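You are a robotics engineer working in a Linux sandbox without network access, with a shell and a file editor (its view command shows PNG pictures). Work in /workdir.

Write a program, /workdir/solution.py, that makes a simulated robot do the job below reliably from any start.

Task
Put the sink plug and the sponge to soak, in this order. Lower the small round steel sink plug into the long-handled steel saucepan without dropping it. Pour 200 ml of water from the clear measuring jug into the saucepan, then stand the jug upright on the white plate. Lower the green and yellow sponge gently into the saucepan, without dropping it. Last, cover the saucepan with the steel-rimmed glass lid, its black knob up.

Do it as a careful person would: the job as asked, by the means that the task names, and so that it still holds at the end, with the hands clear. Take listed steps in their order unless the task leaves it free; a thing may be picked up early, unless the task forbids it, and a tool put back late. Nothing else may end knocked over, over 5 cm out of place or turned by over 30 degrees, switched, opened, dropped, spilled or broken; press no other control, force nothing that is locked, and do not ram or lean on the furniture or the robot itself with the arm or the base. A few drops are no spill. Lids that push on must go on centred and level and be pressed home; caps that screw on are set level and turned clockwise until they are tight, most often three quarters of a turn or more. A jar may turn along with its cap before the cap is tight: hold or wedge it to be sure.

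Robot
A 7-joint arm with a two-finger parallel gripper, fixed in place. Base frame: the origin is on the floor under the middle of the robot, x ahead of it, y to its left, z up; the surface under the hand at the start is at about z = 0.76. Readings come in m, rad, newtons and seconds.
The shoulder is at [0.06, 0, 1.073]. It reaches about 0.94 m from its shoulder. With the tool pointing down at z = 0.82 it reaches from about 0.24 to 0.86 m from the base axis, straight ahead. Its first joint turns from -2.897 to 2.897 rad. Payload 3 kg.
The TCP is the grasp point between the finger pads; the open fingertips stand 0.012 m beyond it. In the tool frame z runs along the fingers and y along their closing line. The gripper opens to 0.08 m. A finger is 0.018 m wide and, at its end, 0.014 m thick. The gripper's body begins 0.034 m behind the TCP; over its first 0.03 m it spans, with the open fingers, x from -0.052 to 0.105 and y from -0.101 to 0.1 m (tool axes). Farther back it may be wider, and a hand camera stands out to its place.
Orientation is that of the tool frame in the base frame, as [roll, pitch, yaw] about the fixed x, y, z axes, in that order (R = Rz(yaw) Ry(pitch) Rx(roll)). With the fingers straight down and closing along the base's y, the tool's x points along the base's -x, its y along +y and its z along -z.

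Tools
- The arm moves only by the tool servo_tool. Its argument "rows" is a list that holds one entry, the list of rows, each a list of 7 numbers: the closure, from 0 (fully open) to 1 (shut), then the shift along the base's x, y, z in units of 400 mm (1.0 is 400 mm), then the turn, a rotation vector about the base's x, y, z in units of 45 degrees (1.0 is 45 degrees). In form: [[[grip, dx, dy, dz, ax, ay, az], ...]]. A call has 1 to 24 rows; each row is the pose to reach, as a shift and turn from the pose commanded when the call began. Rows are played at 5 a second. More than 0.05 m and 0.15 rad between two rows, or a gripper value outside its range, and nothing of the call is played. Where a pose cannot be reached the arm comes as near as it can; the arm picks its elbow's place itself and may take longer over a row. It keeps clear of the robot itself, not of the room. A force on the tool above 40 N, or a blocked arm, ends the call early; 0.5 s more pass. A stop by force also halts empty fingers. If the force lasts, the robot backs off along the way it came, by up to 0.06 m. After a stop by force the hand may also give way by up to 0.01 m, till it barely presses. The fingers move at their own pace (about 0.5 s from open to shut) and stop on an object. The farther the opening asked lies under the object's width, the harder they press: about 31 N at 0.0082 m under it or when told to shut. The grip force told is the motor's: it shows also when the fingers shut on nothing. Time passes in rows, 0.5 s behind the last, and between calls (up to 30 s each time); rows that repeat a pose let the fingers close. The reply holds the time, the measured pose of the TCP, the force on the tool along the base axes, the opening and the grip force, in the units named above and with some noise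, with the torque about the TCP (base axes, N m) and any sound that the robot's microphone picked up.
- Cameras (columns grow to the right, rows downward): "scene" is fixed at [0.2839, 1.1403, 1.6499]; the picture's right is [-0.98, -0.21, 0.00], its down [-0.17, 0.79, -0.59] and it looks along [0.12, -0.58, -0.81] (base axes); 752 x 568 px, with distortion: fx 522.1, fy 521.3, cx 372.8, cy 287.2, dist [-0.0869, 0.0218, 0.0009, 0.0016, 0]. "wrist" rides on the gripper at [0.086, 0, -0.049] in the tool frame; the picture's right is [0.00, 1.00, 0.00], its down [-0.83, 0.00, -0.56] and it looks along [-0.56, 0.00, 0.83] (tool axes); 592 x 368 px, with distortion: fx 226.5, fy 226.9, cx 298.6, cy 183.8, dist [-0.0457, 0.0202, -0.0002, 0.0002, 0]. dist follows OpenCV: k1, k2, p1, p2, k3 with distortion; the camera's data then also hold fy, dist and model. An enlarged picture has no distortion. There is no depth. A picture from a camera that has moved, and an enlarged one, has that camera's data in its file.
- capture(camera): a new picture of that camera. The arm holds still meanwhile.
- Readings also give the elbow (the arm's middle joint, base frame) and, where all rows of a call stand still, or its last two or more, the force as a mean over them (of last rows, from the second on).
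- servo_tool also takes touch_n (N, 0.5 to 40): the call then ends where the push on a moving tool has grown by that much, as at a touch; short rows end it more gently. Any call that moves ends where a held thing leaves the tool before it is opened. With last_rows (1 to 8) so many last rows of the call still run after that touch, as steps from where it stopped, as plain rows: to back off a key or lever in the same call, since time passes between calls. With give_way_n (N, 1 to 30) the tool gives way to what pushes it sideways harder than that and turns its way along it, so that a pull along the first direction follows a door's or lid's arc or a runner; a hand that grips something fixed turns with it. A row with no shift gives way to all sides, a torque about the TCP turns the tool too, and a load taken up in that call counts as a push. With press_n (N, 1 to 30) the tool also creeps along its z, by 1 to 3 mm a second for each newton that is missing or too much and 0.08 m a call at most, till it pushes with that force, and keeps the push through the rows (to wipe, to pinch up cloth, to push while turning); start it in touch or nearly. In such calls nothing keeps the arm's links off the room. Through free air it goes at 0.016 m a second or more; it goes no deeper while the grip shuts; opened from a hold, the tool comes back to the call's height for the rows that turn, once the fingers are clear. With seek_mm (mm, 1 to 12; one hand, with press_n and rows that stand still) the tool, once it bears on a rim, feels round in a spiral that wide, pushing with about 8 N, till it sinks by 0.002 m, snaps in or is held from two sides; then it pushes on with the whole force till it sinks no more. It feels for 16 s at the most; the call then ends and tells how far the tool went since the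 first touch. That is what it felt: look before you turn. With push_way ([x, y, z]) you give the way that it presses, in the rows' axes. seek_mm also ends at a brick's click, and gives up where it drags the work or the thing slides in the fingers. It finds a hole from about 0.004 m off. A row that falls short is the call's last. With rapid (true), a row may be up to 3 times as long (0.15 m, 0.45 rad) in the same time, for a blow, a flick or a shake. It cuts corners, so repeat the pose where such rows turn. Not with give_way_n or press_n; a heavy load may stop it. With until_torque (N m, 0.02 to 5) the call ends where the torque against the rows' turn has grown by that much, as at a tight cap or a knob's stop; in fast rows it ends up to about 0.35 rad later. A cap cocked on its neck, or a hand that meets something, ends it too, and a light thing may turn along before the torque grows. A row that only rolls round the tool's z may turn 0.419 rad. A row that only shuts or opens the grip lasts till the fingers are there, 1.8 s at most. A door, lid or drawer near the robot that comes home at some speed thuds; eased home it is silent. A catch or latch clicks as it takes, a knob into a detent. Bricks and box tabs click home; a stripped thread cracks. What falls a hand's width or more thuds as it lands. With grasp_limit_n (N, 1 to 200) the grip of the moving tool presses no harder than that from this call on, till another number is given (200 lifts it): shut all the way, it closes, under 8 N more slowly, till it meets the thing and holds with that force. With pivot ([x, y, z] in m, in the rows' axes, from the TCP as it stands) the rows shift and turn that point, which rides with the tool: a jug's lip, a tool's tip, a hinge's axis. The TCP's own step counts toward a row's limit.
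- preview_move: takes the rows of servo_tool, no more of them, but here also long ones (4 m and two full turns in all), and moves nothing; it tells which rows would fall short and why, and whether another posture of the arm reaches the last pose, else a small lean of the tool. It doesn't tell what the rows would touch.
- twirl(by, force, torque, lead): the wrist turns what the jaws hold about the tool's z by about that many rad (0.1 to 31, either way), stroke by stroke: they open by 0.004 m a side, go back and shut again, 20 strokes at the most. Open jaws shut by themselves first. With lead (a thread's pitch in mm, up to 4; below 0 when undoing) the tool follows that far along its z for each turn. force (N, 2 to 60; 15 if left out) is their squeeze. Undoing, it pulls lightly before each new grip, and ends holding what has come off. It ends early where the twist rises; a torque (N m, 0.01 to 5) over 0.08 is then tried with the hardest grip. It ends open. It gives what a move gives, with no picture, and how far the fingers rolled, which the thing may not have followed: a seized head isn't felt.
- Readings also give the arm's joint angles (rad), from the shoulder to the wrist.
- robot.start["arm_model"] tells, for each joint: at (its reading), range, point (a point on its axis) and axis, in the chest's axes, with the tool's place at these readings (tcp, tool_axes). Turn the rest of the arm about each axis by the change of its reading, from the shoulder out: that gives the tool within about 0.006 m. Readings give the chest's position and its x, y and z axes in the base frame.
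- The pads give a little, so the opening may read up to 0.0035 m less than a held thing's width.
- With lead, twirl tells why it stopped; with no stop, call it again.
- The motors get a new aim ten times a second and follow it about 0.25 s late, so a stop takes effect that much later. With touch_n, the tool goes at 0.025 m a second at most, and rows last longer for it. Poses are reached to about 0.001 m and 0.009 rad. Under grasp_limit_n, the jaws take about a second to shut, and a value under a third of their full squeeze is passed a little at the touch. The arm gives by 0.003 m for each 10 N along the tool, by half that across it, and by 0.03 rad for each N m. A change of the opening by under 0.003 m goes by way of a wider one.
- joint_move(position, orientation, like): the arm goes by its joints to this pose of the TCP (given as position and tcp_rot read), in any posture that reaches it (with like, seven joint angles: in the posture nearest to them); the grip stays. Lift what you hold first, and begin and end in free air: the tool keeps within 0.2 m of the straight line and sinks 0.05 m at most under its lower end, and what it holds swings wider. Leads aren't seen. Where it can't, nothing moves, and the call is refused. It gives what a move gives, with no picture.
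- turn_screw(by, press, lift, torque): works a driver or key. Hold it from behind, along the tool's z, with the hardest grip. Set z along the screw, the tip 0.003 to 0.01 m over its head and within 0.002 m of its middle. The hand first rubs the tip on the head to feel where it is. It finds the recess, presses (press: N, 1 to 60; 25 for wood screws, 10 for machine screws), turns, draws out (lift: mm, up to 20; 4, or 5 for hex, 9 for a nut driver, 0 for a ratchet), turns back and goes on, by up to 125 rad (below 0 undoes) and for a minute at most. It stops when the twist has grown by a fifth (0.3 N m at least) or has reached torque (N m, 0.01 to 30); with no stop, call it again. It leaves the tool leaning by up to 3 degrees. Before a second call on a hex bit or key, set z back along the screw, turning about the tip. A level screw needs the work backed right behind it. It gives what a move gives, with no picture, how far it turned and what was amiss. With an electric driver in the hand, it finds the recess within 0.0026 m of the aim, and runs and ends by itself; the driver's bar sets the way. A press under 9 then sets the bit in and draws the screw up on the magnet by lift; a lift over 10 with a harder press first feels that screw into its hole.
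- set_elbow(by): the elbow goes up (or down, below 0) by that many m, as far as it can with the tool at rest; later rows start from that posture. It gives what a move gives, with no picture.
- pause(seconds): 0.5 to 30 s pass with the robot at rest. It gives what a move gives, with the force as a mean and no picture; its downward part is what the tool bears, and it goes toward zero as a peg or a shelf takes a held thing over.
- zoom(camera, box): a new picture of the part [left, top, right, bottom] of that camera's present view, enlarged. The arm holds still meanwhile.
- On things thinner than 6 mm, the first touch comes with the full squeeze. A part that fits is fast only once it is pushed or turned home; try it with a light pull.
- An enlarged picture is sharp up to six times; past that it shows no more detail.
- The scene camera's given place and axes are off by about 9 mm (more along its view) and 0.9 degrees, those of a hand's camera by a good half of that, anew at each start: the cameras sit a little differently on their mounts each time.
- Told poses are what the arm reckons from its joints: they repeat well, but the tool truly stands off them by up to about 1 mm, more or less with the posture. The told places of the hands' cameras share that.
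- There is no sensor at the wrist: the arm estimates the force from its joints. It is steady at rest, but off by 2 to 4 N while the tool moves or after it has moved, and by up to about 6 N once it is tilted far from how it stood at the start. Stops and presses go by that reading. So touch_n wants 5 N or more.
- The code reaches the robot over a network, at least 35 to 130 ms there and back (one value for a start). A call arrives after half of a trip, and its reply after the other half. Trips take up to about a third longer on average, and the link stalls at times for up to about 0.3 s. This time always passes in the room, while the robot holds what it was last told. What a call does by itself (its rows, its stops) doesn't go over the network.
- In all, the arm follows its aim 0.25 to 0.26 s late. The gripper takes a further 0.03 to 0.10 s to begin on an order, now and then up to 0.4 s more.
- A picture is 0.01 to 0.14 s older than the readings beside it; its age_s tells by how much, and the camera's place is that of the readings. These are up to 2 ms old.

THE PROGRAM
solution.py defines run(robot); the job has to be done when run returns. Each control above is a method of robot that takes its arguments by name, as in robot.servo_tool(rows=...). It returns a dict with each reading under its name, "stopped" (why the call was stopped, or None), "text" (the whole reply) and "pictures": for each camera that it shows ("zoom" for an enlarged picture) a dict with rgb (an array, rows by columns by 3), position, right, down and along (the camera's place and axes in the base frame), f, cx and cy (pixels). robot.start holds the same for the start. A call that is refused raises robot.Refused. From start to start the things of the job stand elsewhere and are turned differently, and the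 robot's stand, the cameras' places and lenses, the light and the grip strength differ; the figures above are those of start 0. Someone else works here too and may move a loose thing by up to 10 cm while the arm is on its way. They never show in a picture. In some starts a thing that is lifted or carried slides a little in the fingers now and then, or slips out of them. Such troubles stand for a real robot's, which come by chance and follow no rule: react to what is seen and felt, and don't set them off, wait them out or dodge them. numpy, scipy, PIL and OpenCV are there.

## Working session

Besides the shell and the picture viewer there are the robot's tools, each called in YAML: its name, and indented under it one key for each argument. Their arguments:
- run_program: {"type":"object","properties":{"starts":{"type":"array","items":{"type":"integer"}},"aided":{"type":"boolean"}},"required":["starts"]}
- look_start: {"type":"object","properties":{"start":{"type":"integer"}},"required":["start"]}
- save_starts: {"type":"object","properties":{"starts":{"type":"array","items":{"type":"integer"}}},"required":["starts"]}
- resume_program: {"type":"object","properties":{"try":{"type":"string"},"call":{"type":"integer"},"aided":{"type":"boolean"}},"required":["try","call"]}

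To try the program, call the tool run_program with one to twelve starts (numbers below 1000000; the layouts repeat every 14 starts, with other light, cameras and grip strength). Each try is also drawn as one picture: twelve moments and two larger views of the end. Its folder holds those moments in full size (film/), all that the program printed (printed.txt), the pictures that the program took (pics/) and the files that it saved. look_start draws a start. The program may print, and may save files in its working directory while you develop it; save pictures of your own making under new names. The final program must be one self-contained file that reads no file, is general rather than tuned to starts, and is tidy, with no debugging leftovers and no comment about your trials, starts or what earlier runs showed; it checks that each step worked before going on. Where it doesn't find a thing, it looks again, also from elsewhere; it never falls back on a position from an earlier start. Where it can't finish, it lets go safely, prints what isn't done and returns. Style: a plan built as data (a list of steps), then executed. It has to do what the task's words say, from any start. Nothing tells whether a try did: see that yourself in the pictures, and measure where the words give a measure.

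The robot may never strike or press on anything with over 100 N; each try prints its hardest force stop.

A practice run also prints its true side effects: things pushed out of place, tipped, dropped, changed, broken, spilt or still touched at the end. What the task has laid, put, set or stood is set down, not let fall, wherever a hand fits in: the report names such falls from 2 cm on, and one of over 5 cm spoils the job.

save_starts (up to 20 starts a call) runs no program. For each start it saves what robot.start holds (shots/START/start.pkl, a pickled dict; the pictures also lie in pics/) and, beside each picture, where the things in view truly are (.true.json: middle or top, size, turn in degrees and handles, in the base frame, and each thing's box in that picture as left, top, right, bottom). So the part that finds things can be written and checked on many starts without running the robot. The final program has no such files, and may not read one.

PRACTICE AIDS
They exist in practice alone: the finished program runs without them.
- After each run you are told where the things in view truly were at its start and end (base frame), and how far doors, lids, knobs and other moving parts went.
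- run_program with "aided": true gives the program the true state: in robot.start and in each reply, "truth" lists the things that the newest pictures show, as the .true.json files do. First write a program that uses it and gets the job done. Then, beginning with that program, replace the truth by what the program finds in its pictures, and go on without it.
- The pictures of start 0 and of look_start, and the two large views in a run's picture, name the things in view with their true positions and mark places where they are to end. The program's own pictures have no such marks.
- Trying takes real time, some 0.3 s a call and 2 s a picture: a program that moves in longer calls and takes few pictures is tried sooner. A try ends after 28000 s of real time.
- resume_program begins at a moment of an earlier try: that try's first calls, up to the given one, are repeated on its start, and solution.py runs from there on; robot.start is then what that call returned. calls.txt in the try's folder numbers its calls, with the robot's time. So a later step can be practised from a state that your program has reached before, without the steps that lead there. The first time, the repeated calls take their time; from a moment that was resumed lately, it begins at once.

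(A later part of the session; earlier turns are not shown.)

View /workdir/view/a.png

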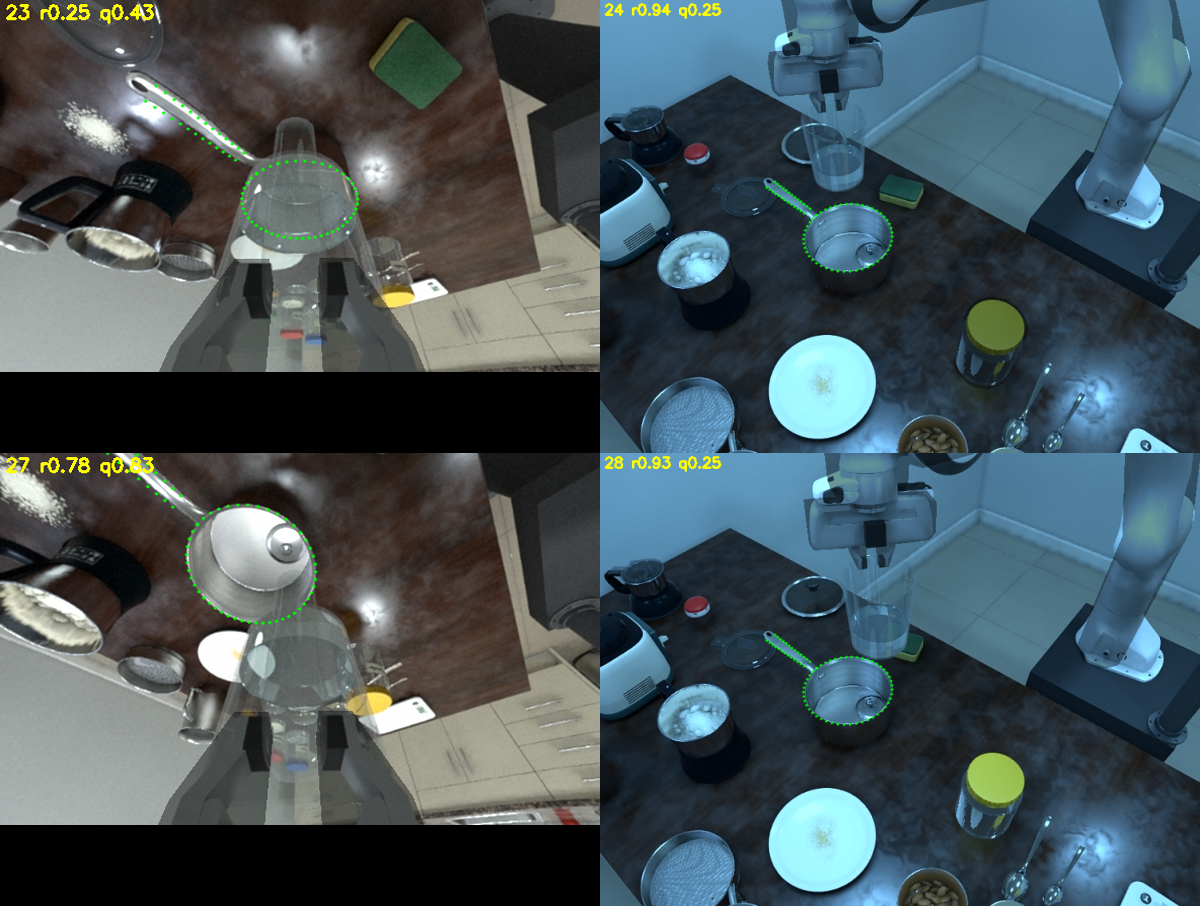

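```bash
cd /workdir && wc -l src/*.py && cat src/a_geometry.py src/b_things.py
```

```text
   93 src/a_geometry.py
  176 src/b_things.py
  271 src/c_vision.py
  164 src/d_arm.py
  163 src/e_eyes.py
  352 src/f_job.py
 1219 total
"""Soak the plug and the sponge: plug into the saucepan, 200 ml of water, jug onto the plate, sponge in, lid on.

Poses are 4 x 4 matrices in the base frame; lengths are in metres and angles in radians.
"""
from dataclasses import dataclass
from functools import cached_property
from itertools import chain, islice, product
from typing import Callable, NamedTuple

import cv2
import numpy as np
from scipy.ndimage import map_coordinates, maximum_filter
from scipy.optimize import brentq, least_squares
from scipy.spatial.transform import Rotation

TABLE = 0.76
DEG = np.pi / 180
X, Y, Z = np.eye(3)


# ---------------------------------------------------------------- geometry

def shift(*offset):
    pose = np.eye(4)
    pose[:3, 3] = np.ravel(offset)
    return pose


def turn(vector):
    pose = np.eye(4)
    pose[:3, :3] = cv2.Rodrigues(np.asarray(vector, float))[0]
    return pose


def rotvec(rotation):
    return Rotation.from_matrix(rotation).as_rotvec()


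def standing(xy, yaw=0.0, z=TABLE):
    return shift(xy[0], xy[1], z) @ turn(yaw * Z)


def place(pose):
    return pose[..., :3, 3]


def yaw_of(pose):
    return np.arctan2(pose[1, 0], pose[0, 0])


def tilt_of(pose):
    return np.arccos(min(pose[2, 2], 1))


def heading(angle):
    return np.stack([np.cos(angle), np.sin(angle), np.zeros_like(angle)], -1)


def carry(pose, points):
    """Points of a body in the base frame, for one pose or a stack of poses."""
    return points @ np.swapaxes(pose[..., :3, :3], -1, -2) + pose[..., None, :3, 3]


def gap(first, second):
    """The distance and the angle between two poses."""
    return (np.linalg.norm(place(first) - place(second)),
            np.linalg.norm(rotvec(first[:3, :3].T @ second[:3, :3])))


def apart(first, second):
    """The distance between two poses as seen from above."""
    return np.hypot(*(place(first) - place(second))[:2])


def blend(first, second, share):
    pose = first @ turn(share * rotvec(first[:3, :3].T @ second[:3, :3]))
    return shift(share * (place(second) - place(first))) @ pose


def circle(radius, height, first=0.0, last=360.0, count=49):
    return radius * heading(np.linspace(first, last, count) * DEG) + height * Z


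def polyline(corners, pieces):
    corners = np.array(corners, float)
    length = np.r_[0, np.cumsum(np.linalg.norm(np.diff(corners, axis=0), axis=1))]
    return np.stack([np.interp(np.linspace(0, length[-1], pieces + 1), length, column) for column in corners.T], -1)


def lattice(*values):
    return np.array(list(product(*values)), float)


# ---------------------------------------------------------------- the things, each in its own frame
# The origin is the middle of the foot; x points to the handle, or along the sponge.

@dataclass
class Edge:
    """A line that shows in pictures: a 'step' is brighter on its left, a 'ridge' on it, 'any' on either side."""
    points: np.ndarray
    kind: str = "step"
    channel: str = "light"
    contrast: float = 0.3


@dataclass
class Shape:
    """How a thing looks."""
    radius: float
    height: float
    sure: float  # the quality from which a sighting counts
    rings: list = ()  # edges that look the same from all sides
    marks: list = ()  # edges that show how the thing is turned
    patches: list = ()  # coloured rings: colour, inner and outer radius, height
    clear: bool = False

    @property
    def edges(self):
        return [*self.rings, *self.marks]


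def faint(points, kind="any"):
    return Edge(points, kind, contrast=0.1)


def both_sides(corners, pieces):
    left = polyline(corners, pieces)
    return left[::-1], left * [1, -1, 1]


def jug_rim(first, last, count):
    """A part of the jug's rim, which bulges to a spout opposite the handle."""
    angles = np.linspace(first, last, count)
    radius = 0.0589 + 0.0116 * np.exp(-((angles - 180) / 17.5) ** 2)
    return circle(radius[:, None], JUG_RIM, first, last, count)


PAN_RIM, PAN_FLOOR, LID_SEAT, PLATE_WELL = 0.0927, 0.005, 0.086, 0.006
JUG_RIM, JUG_FLOOR = 0.145, 0.0035
JUG_LIP = np.array([-0.071, 0.0, JUG_RIM])
JUG_HANDLE = [(0.062, 0.011, 0.135), (0.082, 0.011, 0.135), (0.097, 0.011, 0.12), (0.097, 0.011, 0.09)]
JUG_FOOT = [Edge(circle(*ring, -45, 45, 21), contrast=0.2) for ring in ((0.05, 0.0005), (0.0482, JUG_FLOOR))]
MENISCUS = 0.0015  # how much higher than its level the water's edge shows
CLINGING_ML = 9  # what the spout and surface tension hold back in a tilted jug
SPONGE = np.array([0.0475, 0.0325, 0.032])

SHAPES = {
    "saucepan": Shape(
        0.09, PAN_RIM, 0.62, [Edge(circle(0.0893, PAN_RIM))],
        [Edge(side) for side in both_sides([(0.12, 0.009, 0.085), (0.235, 0.012, 0.094)], 12)],
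        [("steel", 0.0, 0.08, PAN_RIM)]),
    "plate": Shape(
        0.095, 0.02, 0.7, [Edge(circle(0.0947, 0.02))], patches=[("white", 0.04, 0.088, 0.02)]),
    "lid": Shape(
        0.09, 0.058, 0.62, [Edge(circle(0.0894, 0.01)), Edge(circle(0.08, 0.01)[::-1])],
        patches=[("dark", 0.0, 0.017, 0.055)]),
    "plug": Shape(
        0.034, 0.027, 0.75, [Edge(circle(0.0335, 0.004, count=25))], patches=[("steel", 0.012, 0.03, 0.005)]),
    "sponge": Shape(
        0.056, 0.032, 0.6,
        marks=[Edge(polyline(SPONGE * [(1, 1, 1), (-1, 1, 1), (-1, -1, 1), (1, -1, 1), (1, 1, 1)], 44),
                    channel="green", contrast=0.15)],
        patches=[("green", 0.0, 0.042, 0.032)]),
    "jug": Shape(
        0.06, JUG_RIM, 0.5, [faint(circle(0.0589, JUG_RIM), "ridge"), faint(circle(0.0511, JUG_FLOOR))],
        [faint(jug_rim(155, 205, 13), "ridge"), *map(faint, both_sides(JUG_HANDLE, 7))],
        [("clear", 0.0, 0.05, 0.07)], clear=True),
    "jar": Shape(
        0.052, 0.141, 0.6, [Edge(circle(0.0466, 0.141), channel="yellow")], patches=[("yellow", 0.0, 0.046, 0.14)]),
    "grinder": Shape(
        0.068, 0.147, 0.7, [Edge(circle(0.066, 0.147))], patches=[("cream", 0.0, 0.055, 0.147)]),
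}

# The same things against steel or china instead of the dark table.
PLACED = {
    "plug": Shape(0.034, 0.027, 0.55, [Edge(circle(*ring, count=25), "any", contrast=0.2)
                                       for ring in ((0.0333, 0.004), (0.0095, 0.024))]),
    "jug": Shape(0.06, JUG_RIM, 0.45, [faint(circle(0.0589, JUG_RIM), "ridge"), faint(circle(0.0485, JUG_FLOOR))]),
    "sponge": Shape(0.056, 0.032, 0.5, patches=[("green", 0.0, 0.03, 0.032)]),
    "lid": Shape(0.09, 0.058, 0.48, [Edge(circle(0.0894, 0.01)), Edge(circle(0.021, 0.051, count=25)[::-1])],
                 patches=[("dark", 0.0, 0.017, 0.055)]),
}

# What each camera sees of a thing in the hand.
HELD = {
    "jug": {"wrist": [faint(points) for points in (
                circle(0.05, 0.001, -70, 70, 21), *both_sides([(0.0165, 0.0479, 0.01), (0.0198, 0.0539, 0.105)], 12),
                carry(shift(0.096, 0, 0.039) @ turn(90 * DEG * Y), circle(0.011, 0.0, -80, 80, 9)))],
            "scene": [faint(jug_rim(0, 360, 73), "ridge"), faint(circle(0.05, 0.002))]},
    "lid": dict.fromkeys(("wrist", "scene"), [faint(circle(0.0902, 0.0097)), faint(circle(0.0792, 0.0102))]),
}


def bulk(name):
    """Points all over a thing."""
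    shape = SHAPES[name]
    if name == "sponge":
        return SPONGE * lattice((-1, 0, 1), (-1, 1), (0, 1))
    if name == "jug":
        return np.concatenate([jug_rim(0, 360, 25), *(circle(0.05 + 0.07 * z, z, count=25) for z in (0, 0.05, 0.1))])
    if name in ("lid", "plug"):
        return np.r_[circle(shape.radius, 0, count=25), circle(shape.radius / 4, shape.height, count=9)]
    return np.r_[circle(shape.radius, 0, count=25), circle(shape.radius, shape.height, count=25)]


def posts(name, pose):
    """Upright cylinders (x, y, top, radius) that together enclose a thing."""
    shape = SHAPES[name]
    whole = (0, 0, shape.height, shape.radius)
    parts = np.array({
        "saucepan": [whole, *((x, 0, 0.097, 0.016) for x in np.arange(0.1, 0.26, 0.02))],
        "jug": [whole, (-0.05, 0, JUG_RIM, 0.022), (0.07, 0, 0.138, 0.014), (0.09, 0, 0.138, 0.014)],
        "lid": [(0, 0, 0.02, 0.09), (0, 0, 0.035, 0.06), (0, 0, shape.height, 0.02)],
        "sponge": [(x, 0, shape.height, 0.038) for x in (-0.02, 0.02)]}.get(name, [whole]))
    return np.column_stack([carry(pose, parts[:, :3]), parts[:, 3]])


def jug_bore(height):
    return 0.048 + 0.0095 * height / JUG_RIM


def water_edges(level):
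    """The near and the far edge of the water in an upright jug, as seen from its x."""
    return [Edge(circle(jug_bore(level), level, *arc, 21), kind, contrast=0.2)
            for arc, kind in (((45, -45), "step"), ((135, 225), "any"))]


def upright_ml(level):
    return np.pi * jug_bore((level + JUG_FLOOR) / 2) ** 2 * (level - JUG_FLOOR) * 1e6


def waterline(tilt, height=JUG_FLOOR):
    """The x at which the water's surface crosses this height in a jug that has stopped pouring at this tilt."""
    return (JUG_RIM - height) / np.tan(tilt) - 0.063


def tilted_ml(tilt):
    """What stays in the jug at this tilt."""
    heights = np.linspace(JUG_FLOOR, JUG_RIM, 200)
    share = np.clip(waterline(tilt, heights) / jug_bore(heights), -1, 1)
    areas = jug_bore(heights) ** 2 * (np.arccos(-share) + share * np.sqrt(1 - share ** 2))
    return areas.mean() * (JUG_RIM - JUG_FLOOR) * 1e6 + CLINGING_ML


def tilt_leaving(ml):
    return brentq(lambda tilt: tilted_ml(tilt) - max(ml, CLINGING_ML + 1), 5 * DEG, 89 * DEG)


CAMERA, CAMERA_DIP = np.array([0.086, 0, -0.049]), 55.8 * DEG
HAND = np.r_[lattice((-0.018, 0.018), np.linspace(-0.095, 0.095, 11), (-0.034,)),
             lattice((-0.03, 0.03), np.linspace(-0.101, 0.101, 11), (-0.05, -0.1)),
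             lattice((-0.052,), (-0.017, 0.017), (-0.045, -0.082))]
HAND_CAMERA = np.array([(x, y, z) for x, z in ((0.095, -0.051), (0.11, -0.072), (0.076, -0.065), (0.04, -0.12))
                        for y in (-0.018, 0, 0.018)])


def finger(opening, side):
    """The corners of one finger, in the tool's frame."""
    tip, knuckle = lattice((-0.01, 0.01), (0, 0.015), (0.011,)), lattice((-0.012, 0.012), (0, 0.027), (-0.024, -0.04))
    return (np.r_[tip, knuckle] + opening / 2 * Y) * [1, side, 1]


def pad_edges(opening):
    """Where the dark pads meet the light fingers, in the tool's frame."""
    borders = ([(0.0113, 0.0081, -0.0038), (0.0113, 0.0081, 0.0062)],
               [(-0.0065, 0.0069, -0.0073), (0.0053, 0.0068, -0.0073)])
    return [Edge(side) for border in borders for side in both_sides(border + opening / 2 * Y, 5)]
```

```bash
cd /workdir && cat src/c_vision.py
```

```text
# ---------------------------------------------------------------- pictures

BLOOM = 0.28  # pixels by which bright things look larger than they are


class Shot:
    """A picture, its camera (with the mounting error, shared by all its pictures) and what hides parts of it."""

    def __init__(self, picture, error):
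        self.picture, self.error = picture, error
        self.rgb = cv2.GaussianBlur(picture["rgb"].astype(np.float32), (0, 0), 0.8) + 8
        red, green, blue = np.moveaxis(self.rgb, -1, 0)
        self.channels = {"light": (green + blue) / 2, "green": green - red, "yellow": green - blue}
        self.brightness = cv2.GaussianBlur(self.channels["light"], (0, 0), 2.5)
        self.clear = np.ones(red.shape, np.float32)
        self.axes = np.column_stack([picture["right"], picture["down"], picture["along"]])

    def project(self, points):
        picture = self.picture
        local = ((points - picture["position"]) @ self.axes - self.error[:3]) @ turn(self.error[3:])[:3, :3]
        depth = np.maximum(local[..., 2], 0.005)
        x, y = np.clip(local[..., 0] / depth, -3, 3), np.clip(local[..., 1] / depth, -3, 3)
        k1, k2, p1, p2, _ = picture.get("dist", np.zeros(5))
        r2 = x * x + y * y
        swell = 1 + k1 * r2 + k2 * r2 * r2
        x, y = (x * swell + 2 * p1 * x * y + p2 * (r2 + 2 * x * x),
                y * swell + 2 * p2 * x * y + p1 * (r2 + 2 * y * y))
        return np.stack([picture["cx"] + picture["f"] * x, picture["cy"] + picture.get("fy", picture["f"]) * y], -1)

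    def hide(self, points):
        cv2.fillConvexPoly(self.clear, cv2.convexHull(np.round(self.project(points)).astype(np.int32)), 0)

    @cached_property
    def colours(self):
        """How well each pixel has each colour, from 0 to 1; brightness counts against the brown table."""
        red, green, blue = np.moveaxis(np.log(self.rgb), -1, 0)
        light, green, yellow = np.log(self.channels["light"]), green - red, green - blue
        brown = (green < -0.12) & (yellow < 0.3)
        light -= np.median(light[brown]) if brown.mean() > 0.03 else np.percentile(light, 10)
        grey = np.clip(2 - 6 * np.hypot(green, yellow), 0, 1)
        measures = {"steel": grey * (light - 0.1) / 0.5, "white": grey * (light - 0.7) / 0.7,
                    "clear": grey * np.minimum(light + 0.1, 2.0 - light) / 0.3, "dark": (1.1 - light) / 0.5,
                    "cream": np.minimum((light - 0.5) / 0.5, (0.4 - yellow) / 0.1),
                    "green": np.minimum(green - 0.15, yellow + 0.05) / 0.15,
                    "yellow": np.minimum(yellow - 0.4, green + 0.45) / 0.2}
        return {name: np.clip(measure, 0, 1) for name, measure in measures.items()}

    def response(self, edge, pose, offsets):
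        """Contrast across each piece of an edge at these pixel offsets, with its places, normals and visibility."""
        ends = self.project(carry(pose, edge.points))
        middle, along = (ends[..., 1:, :] + ends[..., :-1, :]) / 2, np.diff(ends, axis=-2)
        normal = along[..., ::-1] * [-1, 1] / (np.linalg.norm(along, axis=-1, keepdims=True) + 1e-9)

        def across(extra):
            at = middle[..., None, :] + (offsets + extra)[:, None] * normal[..., None, :]
            return np.mean([sample(self.channels[edge.channel], at + share * along[..., None, :])
                            for share in (-0.375, -0.125, 0.125, 0.375)], 0)

        if edge.kind == "ridge":
            contrast = 2 * across(0.0) - across(-2.5) - across(2.5)
        else:
            contrast = across(-1.2) - across(1.2)
        contrast /= edge.contrast * sample(self.brightness, middle)[..., None]
        seen = sample(self.clear, middle, "constant") > 0.99
        return abs(contrast) if edge.kind == "any" else contrast, middle, normal, seen


def best(options):
    """Of (score, value) pairs, the value with the highest score."""
    return max(options, key=lambda option: option[0])[1]


def sample(image, pixels, mode="nearest"):
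    return map_coordinates(image, [pixels[..., 1], pixels[..., 0]], order=1, mode=mode)


def support(pairs, poses, slack=0.7):
    """The share of these edges that the pictures bear out, at one pose or at each of a stack."""
    found = visible = pieces = 0
    for shot, edge in pairs:
        contrast, _, _, seen = shot.response(edge, poses, np.array([-slack, 0, slack]))
        strength = contrast.max(-1)
        found = found + (np.tanh(strength) / (1 + (strength / 8) ** 4) * seen).sum(-1)
        visible, pieces = visible + seen.sum(-1), pieces + seen.shape[-1]
    return found / np.maximum(visible, 0.3 * pieces)


def likeness(shot, shape, grid):
    """For each place of a square grid on the table: the evidence that the thing stands there, and its weight."""
    cell = grid[0, 1, 0] - grid[0, 0, 0]
    span = np.arange(-round(0.1 / cell), round(0.1 / cell) + 1) * cell
    spoke = span + 1j * span[:, None]
    radius, outward = abs(spoke), np.exp(1j * np.angle(spoke))

    def from_above(height, *images):
        pixels = shot.project(grid + height * Z).astype(np.float32)
        return [cv2.remap(image, pixels, None, cv2.INTER_LINEAR) for image in (shot.clear, *images)]

    def gather(image, kernel):
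        return cv2.filter2D(image.astype(np.float32), -1, kernel.astype(np.float32), borderType=cv2.BORDER_CONSTANT)

    evidence, weight = [], []
    for ring in shape.rings:
        clear, image, brightness = from_above(ring.points[0, 2], shot.channels[ring.channel], shot.brightness)
        dy, dx = np.gradient(cv2.GaussianBlur(image, (0, 0), 0.8))
        if ring.kind == "any":
            field, wanted = (dx + 1j * dy) ** 2 / (np.hypot(dx, dy) + 1e-6), outward ** 2
        elif ring.kind == "ridge":
            (dxy, dxx), dyy = np.gradient(dx), np.gradient(dy, axis=0)
            field, wanted = dyy - dxx - 2j * dxy, outward ** 2
        else:
            field, wanted = -dx - 1j * dy, outward * np.sign(ring.points[1, 1])
        field = field / np.hypot(abs(field), 0.25 * ring.contrast * (brightness + 1)) * clear
        band = np.exp(-((radius - np.hypot(*ring.points[0, :2])) / cell) ** 2)
        band /= band.sum()
        evidence.append(sum(gather(part(field ** power), band * part(wanted ** power)) / 2
                            for part in (np.real, np.imag) for power in (1, 3)))
        weight.append(gather(clear, band))
    for colour, inner, outer, height in shape.patches:
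        clear, image = from_above(height, shot.colours[colour])
        band = (radius >= inner) & (radius <= outer)
        evidence.append(gather(image * clear, 0.5 * band / band.sum()))
        weight.append(gather(clear, 0.5 * band / band.sum()))
    whole = len(shape.rings) + 0.5 * len(shape.patches)
    return sum(evidence) / whole, sum(weight) / whole


def candidates(shots, shape, around, reach, count=6):
    """The likeliest places for a thing within reach of a point."""
    span = np.arange(-reach - 0.1, reach + 0.1, 0.002)
    grid = around + np.stack([*np.meshgrid(span, span), np.zeros((len(span), len(span)))], -1)
    evidence, weight = np.sum([likeness(shot, shape, grid) for shot in shots], 0)
    score = evidence / np.maximum(weight, 0.3 + 0.3 * len(shots)) * (np.hypot(span, span[:, None]) < reach)
    peaks = (score == maximum_filter(score, 15)) & (score > max(0.1, 0.6 * score.max()))
    return grid[peaks][np.argsort(-score[peaks])[:count]]


def trace(shot, edge, pose, width):
    """Where the pieces of an edge really show, within width pixels of where the pose puts them."""
    offsets = np.arange(-width, width + 0.01, 0.5)
    contrast, middle, normal, seen = shot.response(edge, pose, offsets)
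    strongest = (contrast * (1 - 0.4 * (offsets / width) ** 2)).argmax(1)
    inner = np.clip(strongest, 1, len(offsets) - 2)
    before, peak, after = (contrast[np.arange(len(inner)), inner + step] for step in (-1, 0, 1))
    offset = offsets[inner] + np.clip((after - before) / np.maximum(2 * peak - before - after, 1e-6), -2, 2) / 4
    weight = seen * (strongest == inner) * np.clip(2 * peak - 0.5, 0, 1)
    return middle + offset[:, None] * normal, normal * weight[:, None]


def miss(shot, edge, pose, pixels, normal):
    """By how many pixels the pieces of an edge lie beside their traced places."""
    ends = shot.project(carry(pose, edge.points))
    return (((ends[1:] + ends[:-1]) / 2 - pixels) * normal).sum(1)


def fit(sightings, spread, widths):
    """Find the numbers, each expected within its spread, that lay sightings(numbers) on the edges in the pictures."""
    numbers = np.zeros(len(spread))
    for width in widths:
        traced = [trace(shot, edge, pose, width) for shot, edge, pose in sightings(numbers)]

        def misses(values):
            return np.concatenate([values / spread, *(miss(*seen, *at) for seen, at in zip(sightings(values), traced))])

        numbers = least_squares(misses, numbers, x_scale=spread, loss="soft_l1", f_scale=0.5, max_nfev=12).x
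    return numbers


def settle(shots, edges, pose, widths=(5, 3, 2)):
    """Slide and turn an upright thing until its edges lie on those in the pictures."""
    def moved(numbers):
        return pose @ standing(numbers, numbers[2], 0.0)

    return moved(fit(lambda numbers: product(shots, edges, [moved(numbers)]),
                     np.array([0.01, 0.01, 0.05]), widths))


def silhouette(shot, shape, pose):
    points = np.concatenate([ring.points for ring in shape.rings])
    hull = cv2.convexHull(shot.project(carry(pose, points)).astype(np.float32), clockwise=True, returnPoints=False)
    return faint(polyline(points[[*hull[:, 0], hull[0, 0]]], 60), "step")


def quality(shots, shape, pose, turn_known=False):
    """From 0 to 1: how well the pictures show all features of a thing at this pose."""
    scores = [support(product(shots, [ring]), pose) for ring in shape.rings]
    if shape.marks and not (turn_known and shape.rings):
        scores.append(support(product(shots, shape.marks), pose))
    for colour, inner, outer, height in shape.patches:
        points = carry(pose, np.concatenate([circle(radius, height) for radius in np.linspace(inner, outer, 5)[1:]]))
        seen = np.array([sample(shot.clear, shot.project(points), "constant") for shot in shots])
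        found = np.array([sample(shot.colours[colour], shot.project(points)) for shot in shots])
        scores.append(((found * seen).sum() + 4) / (seen.sum() + 10))
    if shape.clear:
        scores.append(support([(shot, silhouette(shot, shape, pose)) for shot in shots], pose))
    return (np.mean(scores) + min(scores)) / 2


def search(shots, shape, around, reach, trust=0.0):
    """The pose within reach of a given one at which the pictures show a thing, or None.

    Trust counts in favour of the given pose itself.
    """
    options = [(shape.sure, None)]
    if trust:
        pose = settle(shots, shape.edges, around)
        options.append((quality(shots, shape, pose, turn_known=True) + trust, pose))
    for spot in candidates(shots, shape, place(around), reach):
        pose = settle(shots, shape.rings, shift(spot - place(around)) @ around)
        if shape.marks:
            turned = np.array([pose @ turn(yaw * DEG * Z) for yaw in np.arange(0, 360, 1.5)])
            pose = settle(shots, shape.edges, turned[support(product(shots, shape.marks), turned, 1.5).argmax()])
        options.append((quality(shots, shape, pose), pose))
    return best(options)


def reseat(pairs, tool, seats):
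    """Where in the tool's frame these edges show a thing that has swivelled in the fingers from one of these seats."""
    def moved(numbers):
        return shift(numbers[:3]) @ turn(numbers[3:]) @ likeliest

    swivelled = np.array([turn(angle * DEG * Y) @ seat for seat in seats for angle in np.arange(-12, 12, 0.25)])
    likeliest = swivelled[support(pairs, tool @ swivelled, 2.0).argmax()]
    return moved(fit(lambda numbers: [(*pair, tool @ moved(numbers)) for pair in pairs],
                     np.array([3e-5, 3e-5, 3e-5, 0.02, 0.04, 0.02]), (10, 5, 3)))


def read_level(shot, jug):
    """The millilitres in the standing jug, from its floor up to the water's edge, or None unless both show."""
    x, y, _ = shot.picture["position"] - place(jug)
    facing = standing(place(jug), np.arctan2(y, x), jug[2, 3])
    poses = np.array([facing @ shift(*offset, 0) for offset in lattice(*[np.arange(-0.003, 0.003, 0.0002)] * 2)])
    feet = support(product([shot], JUG_FOOT), poses, 0.0)
    pose, levels = poses[feet.argmax()], np.arange(0.02, 0.125, 0.0002)
    tops = [support(product([shot], water_edges(level)), pose, 0.0) for level in levels]
    if min(feet.max(), max(tops)) < 0.42:
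        return None
    level = levels[np.argmax(tops)]
    *_, rise = fit(lambda by: product([shot], JUG_FOOT + water_edges(level + by[2]), [pose @ shift(*by[:2], 0)]),
                   np.full(3, 0.005), (3, 2))
    return upright_ml(level + rise - MENISCUS)


def calibrate(errors, views, pads):
    """Correct the cameras' mounting errors till all views of things and of the finger pads agree.

    A view is (shot, name, the pose seen in it), a pad is (shot, edge, the tool's pose). Gives the things' poses.
    """
    first = {name: pose for _, name, pose in views}
    traced = [(shot, edge, pose, None, *trace(shot, edge, pose, 50)) for shot, edge, pose in pads]
    for shot, name, pose in views:
        pose = standing(place(pose), yaw_of(first[name]))
        traced += [(shot, ring, first[name], name, *trace(shot, ring, pose, 3)) for ring in SHAPES[name].rings]
    spread = np.r_[np.repeat([0.004, 0.007, 0.008, 0.012], 3), 0.05, [0.1] * 2 * len(first)]

    def adopt(values):
        errors["wrist"][:], errors["scene"][:] = values[:6], values[6:12]
        return dict(zip(first, (shift(*move, 0) for move in values[13:].reshape(-1, 2))))

    def misses(values):
        moves, parts = adopt(values), [values / spread]
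        for shot, edge, pose, name, pixels, normal in traced:
            bloom = (BLOOM + values[12] * (shot.error is errors["wrist"])) * np.linalg.norm(normal, axis=1)
            parts.append(miss(shot, edge, moves[name] @ pose if name else pose, pixels, normal) + bloom)
        return np.concatenate(parts)

    numbers = least_squares(misses, np.zeros(len(spread)), x_scale=spread, loss="soft_l1").x
    numbers = least_squares(misses, numbers, x_scale=spread, loss="cauchy", f_scale=0.7).x
    return {name: move @ first[name] for name, move in adopt(numbers).items()}
```

```bash
cd /workdir && cat src/d_arm.py src/e_eyes.py
```

```text
# ---------------------------------------------------------------- the arm

HOVER = TABLE + 0.24  # from here up the empty hand may move freely
CARRY = TABLE + 0.165  # the underside of a carried thing passes over all that stands on the table
GENTLY = {"speed": 0.13, "spin": 0.45}


class Setback(Exception):
    """A step did not go as planned."""


def pointing(yaw=0.0, lean=0.0):
    """The tool pointing down with its camera on the side of this yaw, and leaning over to that side."""
    return turn(yaw * Z) @ turn(lean * Y) @ turn(np.pi * X)


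def at_height(pose, z):
    return shift(0, 0, z - pose[2, 3]) @ pose


class Chain:
    """The arm's kinematics, for many postures at once."""

    def __init__(self, start):
        model, chest = start["arm_model"], np.array(start["chest position"])
        self.rest, self.tcp = np.array(model["at"]), model["tcp"] + chest
        self.points, self.axes = model["point"] + chest, np.array(model["axis"])
        self.tool = Rotation.from_matrix(np.transpose(model["tool_axes"])).as_matrix()
        self.low, self.high = (np.array(model["range"]) + [0.06, -0.06]).T
        self.low[3] = 0.68  # short of the stretched elbow

    def forward(self, joints):
        """The tool's places and axes, and those of the joints."""
        rotation, offset, points, axes = np.tile(np.eye(3), (len(joints), 1, 1)), 0, [], []
        for point, axis, angles in zip(self.points, self.axes, (joints - self.rest).T):
            points.append(rotation @ point + offset)
            axes.append(rotation @ axis)
            rotation = rotation @ Rotation.from_rotvec(angles[:, None] * axis).as_matrix()
            offset = points[-1] - rotation @ point
        return rotation @ self.tcp + offset, rotation @ self.tool, np.stack(points, 1), np.stack(axes, 1)

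    def bearing(self, points):
        away = points - self.points[0]
        return np.arctan2(away[..., 1], away[..., 0])

    def twist(self, poses):
        """How far the hand is turned against the arm, counted within the last joint's range."""
        angle = np.arctan2(poses[..., 1, 1], poses[..., 0, 1]) - np.pi / 2 - self.bearing(place(poses))
        return (angle + 125 * DEG) % (2 * np.pi) - 125 * DEG

    def solve(self, poses):
        """Elbow-up postures for these poses, and by how much each falls short."""
        joints = np.tile([0, 0.3, 0, 1.8, 0, 1.0, 0], (len(poses), 1))
        joints[:, 0], joints[:, 6] = self.bearing(place(poses)), -self.twist(poses)
        for _ in range(30):
            joints = np.clip(joints, self.low, self.high)
            tcp, rotation, points, axes = self.forward(joints)
            error = np.c_[place(poses) - tcp, 0.3 * rotvec(poses[:, :3, :3] @ rotation.swapaxes(1, 2))]
            jacobian = np.concatenate([np.cross(axes, tcp[:, None] - points), 0.3 * axes], 2)
            ease = np.tile([1, 1, 0.3, 1, 1, 1, 1], (len(poses), 1))[..., None]
            for _ in range(2):
                moving = jacobian * ease
                step = (ease * moving @ np.linalg.solve(moving.swapaxes(1, 2) @ moving + 1e-4 * np.eye(6),
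                                                        error[..., None]))[..., 0]
                ease[(joints <= self.low) & (step < 0) | (joints >= self.high) & (step > 0)] = 0
            joints = joints + step / np.maximum(1, abs(step).max(1, keepdims=True) / 0.3)
        return np.clip(joints, self.low, self.high), np.linalg.norm(error, axis=1)

    def strain(self, poses):
        """0 for an easy pose, about 1 for one at a joint's limit, and far more for one out of reach."""
        joints, short = self.solve(poses.reshape(-1, 4, 4))
        room = np.minimum(joints - self.low, self.high - joints).min(1)
        return (np.clip(1 - room / 0.35, 0, 1) + 1000 * short).reshape(poses.shape[:-2])


class Arm:
    """Moves of the tool, each reckoned from where the tool was last measured."""

    def __init__(self, robot):
        self.robot, self.reading, self.chain = robot, robot.start, Chain(robot.start)
        self.opening = 0.08

    @property
    def pose(self):
        return shift(self.reading["position"]) @ turn(Rotation.from_euler("xyz", self.reading["tcp_rot"]).as_rotvec())

    @property
    def width(self):
        return self.reading["grip_width"]

    def play(self, poses, **options):
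        """Pass through these poses, five a second; give the reason if the move was stopped."""
        here = self.pose
        rows = [[1 - self.opening / 0.08, *(place(pose) - place(here)) / 0.4,
                 *rotvec(pose[:3, :3] @ here[:3, :3].T) / (45 * DEG)] for pose in poses]
        self.reading = self.robot.servo_tool(rows=[np.array(rows).tolist()], **options)
        return self.reading["stopped"]

    def glide(self, *goals, speed=0.22, spin=0.7, touch=None):
        """Ease through these poses at no more than this speed and spin; tell whether a touch ended the move."""
        path = [self.pose, *goals]
        seconds = np.cumsum([0, *(max(np.divide(gap(*leg), (speed, spin))) + 1e-6 for leg in zip(path, goals))])
        calls = int(seconds[-1] // 3) + 1
        ticks = np.linspace(0, 1, int(7.5 * seconds[-1] / calls) + 3)[1:]
        for call in range(calls):
            shares = np.interp((call + ticks ** 2 * (3 - 2 * ticks)) / calls * seconds[-1], seconds, range(len(path)))
            legs = np.minimum(shares.astype(int), len(goals) - 1)
            stop = self.play([blend(path[leg], path[leg + 1], share - leg) for leg, share in zip(legs, shares)],
                             **({"touch_n": touch} if touch else {}))
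            if stop and touch and "left the tool" not in stop:
                return True
            if stop:
                raise Setback(stop)
        distance, angle = gap(self.pose, goals[-1])
        if distance > 0.008 or angle > 0.06:
            raise Setback("the arm did not reach its goal")
        return False

    def swing(self, goal, **pace):
        """Glide to a pose, turning the hand the way round that the last joint allows."""
        here, twist, bearing = self.pose, self.chain.twist, self.chain.bearing
        angle = twist(goal) + bearing(place(goal)) - twist(here) - bearing(place(here))

        def turned(pose, by):
            return shift(place(pose)) @ turn(by * Z) @ shift(-place(pose)) @ pose

        self.glide(blend(turned(here, angle / 2), turned(goal, -angle / 2), 0.5), goal, **pace)

    def jump(self, goal):
        """Take the empty hand to a pose in free air, in a fresh elbow-up posture."""
        try:
            self.reading = self.robot.joint_move(
                position=place(goal).tolist(), like=self.chain.solve(goal[None])[0][0].tolist(),
                orientation=Rotation.from_matrix(goal[:3, :3]).as_euler("xyz").tolist())
        except self.robot.Refused:
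            self.swing(goal)
        if self.reading["stopped"]:
            raise Setback(self.reading["stopped"])

    def rise(self, height):
        if self.pose[2, 3] < height - 0.005:
            self.glide(at_height(self.pose, height), **GENTLY)

    def pause(self, seconds):
        self.reading = self.robot.pause(seconds=seconds)

    def open(self, opening):
        self.opening = opening
        self.play([self.pose] * 3)

    def shut(self, squeeze):
        self.opening = 0.0
        self.play([self.pose] * 12, grasp_limit_n=squeeze)

    def outline(self):
        """Clouds of points, each round one part of the arm."""
        joints = self.chain.forward(np.array([self.reading["joint angles"]]))[2][0]
        spine = [joints[0] - 0.33 * Z, *joints[[0, 2, 3, 5]], *carry(self.pose, np.outer([-0.24, -0.15], Z))]
        ball = lattice(*[(-1, -0.4, 0.4, 1)] * 3)
        ball *= 0.065 / np.linalg.norm(ball, axis=1, keepdims=True)
        return [carry(self.pose, HAND), carry(self.pose, HAND_CAMERA),
                *(np.r_[ball + first, ball + second] for first, second in zip(spine, spine[1:]))]


# ---------------------------------------------------------------- what the robot knows of the table

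CAMERAS = ("wrist", "scene")
# Views of a place: the hand camera's heading and dip in degrees, and how far it stands beyond and left of the place.
VIEWS = [(0, 65, -0.22, 0), (-60, 68, -0.14, 0.22), (80, 68, -0.08, -0.24), (150, 85, -0.1, 0)]


class Eyes:
    """Takes pictures and keeps track of where the things stand and how one sits in the hand."""

    def __init__(self, robot, arm):
        self.robot, self.arm = robot, arm
        self.errors = {camera: np.zeros(6) for camera in CAMERAS}
        self.where, self.held, self.seat = {}, None, None
        self.first = {camera: self.prepare(camera, robot.start["pictures"][camera]) for camera in CAMERAS}
        self.first_pose = arm.pose
        scene = self.first["scene"].picture
        self.focus = standing(scene["position"] + scene["along"] * (TABLE - scene["position"][2]) / scene["along"][2])

    def prepare(self, camera, picture, target=None):
        """A shot in which all is marked that may hide the target."""
        shot, tool = Shot(picture, self.errors[camera]), self.arm.pose
        hiding = [carry(tool, finger(self.arm.width, side)) for side in (1, -1)]
        if camera == "scene":
            hiding += self.arm.outline()
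        if self.held == "lid" and target != "lid":
            rim = carry(tool @ self.seat, np.stack([circle(0.074, 0.0), circle(0.074, 0.012), circle(0.094, 0.01)], 1))
            hiding += [np.r_[first, second] for first, second in zip(rim, rim[1:])]
        elif self.held not in (None, "jug", target):
            hiding.append(carry(tool @ self.seat, bulk(self.held)))
        if target in self.where:
            distance = {name: apart(pose, shift(picture["position"])) for name, pose in self.where.items()}
            hiding += [carry(self.where[name], bulk(name)) for name in ("saucepan", "jar", "grinder")
                       if distance.get(name, np.inf) < distance[target] - 0.07]
        for points in hiding:
            shot.hide(points)
        return shot

    def capture(self, camera, target=None):
        return self.prepare(camera, self.robot.capture(camera=camera)["pictures"][camera], target)

    def pose_of(self, name):
        return self.arm.pose @ self.seat if name == self.held else self.where[name]

    @property
    def free_height(self):
        """The tool's height from which it and what it holds pass over all that stands on the table."""
        return CARRY + self.arm.pose[2, 3] - self.pose_of(self.held)[2, 3] if self.held else HOVER

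    def zoom(self, camera, *names):
        """An enlarged picture of these things."""
        back = self.first_pose @ np.linalg.inv(self.arm.pose) if camera == "wrist" else np.eye(4)
        points = np.concatenate([carry(back @ self.pose_of(name), bulk(name)) for name in names])
        pixels = self.first[camera].project(points)
        size, margin = np.flip(self.first[camera].clear.shape), 0.15 * np.ptp(pixels, axis=0).max()
        low = np.clip(pixels.min(0) - margin, 0, size - 60)
        box = np.r_[low, np.clip(pixels.max(0) + margin, low + 60, size)].astype(int).tolist()
        return self.prepare(camera, self.robot.zoom(camera=camera, box=box)["pictures"]["zoom"], self.held)

    def tour(self, focus):
        """Take the hand from one view of this place to the next; a full hand only makes way for the cameras."""
        arm, bearing = self.arm, self.arm.chain.bearing(place(focus))
        arm.rise(max(self.free_height, HOVER))
        if self.held:
            start = arm.pose
            for side in (180, 110, -110):
                arm.glide(shift(0.13 * heading(bearing + side * DEG) + 0.06 * Z) @ start, **GENTLY)
                yield
            return
        for facing, dip, *offset in VIEWS:
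            pose = (standing(place(focus), bearing) @ shift(*offset, 0.5)
                    @ pointing((facing + 180) * DEG, CAMERA_DIP - dip * DEG) @ shift(-CAMERA))
            while arm.chain.strain(pose) > 2 and np.hypot(*place(pose)[:2]) > 0.5:
                pose = shift(-0.05 * heading(arm.chain.bearing(place(pose)))) @ pose
            while np.hypot(*place(pose)[:2]) < 0.33:
                pose = shift(0.05 * heading(bearing)) @ pose
            arm.jump(pose)
            yield

    def first_sight(self, name):
        """Where one of the first pictures shows a thing best, else where the scene camera looks."""
        poses = [(shot, search([shot], SHAPES[name], self.focus, 0.4)) for shot in self.first.values()]
        sights = [(quality([shot], SHAPES[name], pose), pose) for shot, pose in poses if pose is not None]
        return best([(0.0, self.focus), *sights])

    def survey(self):
        """Look over the table from three sides, bring the cameras into agreement and find the things."""
        shots, pads, views = list(self.first.values()), [], []
        self.focus = self.where["saucepan"] if "saucepan" in self.where else self.first_sight("saucepan")
        self.where.clear()
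        for _ in islice(self.tour(self.focus), 3):
            shots.append(self.capture("wrist"))
            pads += product([Shot(shots[-1].picture, self.errors["wrist"])], pad_edges(self.arm.width), [self.arm.pose])
        for name in ("saucepan", "plate", "lid", "plug", "jar", "grinder"):
            found = [(shot, name, search([shot], SHAPES[name], self.focus, 0.6)) for shot in shots]
            found = [view for view in found if view[2] is not None]
            agreeing = ([view for view in found if apart(view[2], pose) < 0.06] for *_, pose in found)
            views += max(agreeing, key=len, default=[])
        calibrate(self.errors, views, pads)
        for name in SHAPES:
            self.spot(name, shots, self.focus, 0.6)

    def spot(self, name, shots, around, reach, trust=0.0, shapes=SHAPES):
        """Note where these pictures show a thing; tell whether they do."""
        pose = search(shots, shapes[name], around, reach, trust)
        if pose is not None:
            self.where[name] = pose
        return pose is not None

    def glance(self, name, trust):
        """Look from here whether a thing is still about where it was."""
        shots = [self.capture(camera, name) for camera in CAMERAS]
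        return any(self.spot(name, some, self.where[name], 0.14, trust) for some in (shots, shots[:1], shots[1:]))

    def find(self, name, trust=0.05):
        """Look for a thing from here, then from elsewhere."""
        if name in self.where and self.glance(name, trust):
            return self.where[name]
        around = standing(place(self.where.get(name, self.focus)))
        for _ in self.tour(around):
            shots = [self.capture(camera) for camera in CAMERAS]
            if any(self.spot(name, shots, around, reach) for reach in (0.2, 0.6)):
                return self.where[name]
        raise Setback(f"the {name} is not to be seen")

    def find_placed(self, name, target, height):
        """Look whether a thing rests at this height on its target, about where it was let go."""
        expected = at_height(self.where[name], height)
        return any(self.spot(name, [self.zoom("wrist", name, target)], expected, 0.06, 0.05, PLACED)
                   for _ in chain([None], self.tour(expected)))

    def gauge(self):
        """The millilitres in the standing jug, as seen from here or else from elsewhere."""
        for _ in chain([None], self.tour(self.where["jug"])):
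            for camera in CAMERAS:
                if ml := read_level(self.zoom(camera, "jug"), self.where["jug"]):
                    return ml
        raise Setback("the water's level is not to be seen")

    def sight_held(self):
        """Measure how the jug or the lid now sits in the fingers; a slide counts only where it shows clearly."""
        tool = self.arm.pose
        pairs = [pair for camera, edges in HELD[self.held].items()
                 for pair in product([self.zoom(camera, self.held)], edges)]
        ups = tool[2, :3], self.seat[:3, 2]  # as it is held now, and as it was held upright
        slid = [shift(-depth * up) @ self.seat for up in ups for depth in np.arange(0.005, 0.014, 0.002)]
        options = [(0.45, self.seat)]
        for seats, doubt in ([self.seat], 0.0), (slid, 0.13):
            seat = reseat(pairs, tool, seats)
            options.append((support(pairs, tool @ seat) - doubt, seat))
        self.seat = best(options)

    def read_tilt(self):
        """The tilt of the pouring jug as the waterline on its floor shows it, else as it sits in the hand."""
        pose = self.pose_of("jug")
        shot, offsets = self.zoom("wrist", "jug"), np.arange(-6, 6, 0.05) * DEG
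        line = faint(polyline([(0, -0.04, JUG_FLOOR), (0, 0.04, JUG_FLOOR)], 16), "step")
        lines = np.array([pose @ shift(waterline(tilt_of(pose) + offset) * X) for offset in offsets])
        contrast = np.median(shot.response(line, lines, np.zeros(1))[0][..., 0], axis=1)
        scores = contrast - np.where(abs(offsets) < 1.8 * DEG, 0.0, 0.3)
        return tilt_of(pose) + best([(0.55, 0.0), *zip(scores, offsets)])
```

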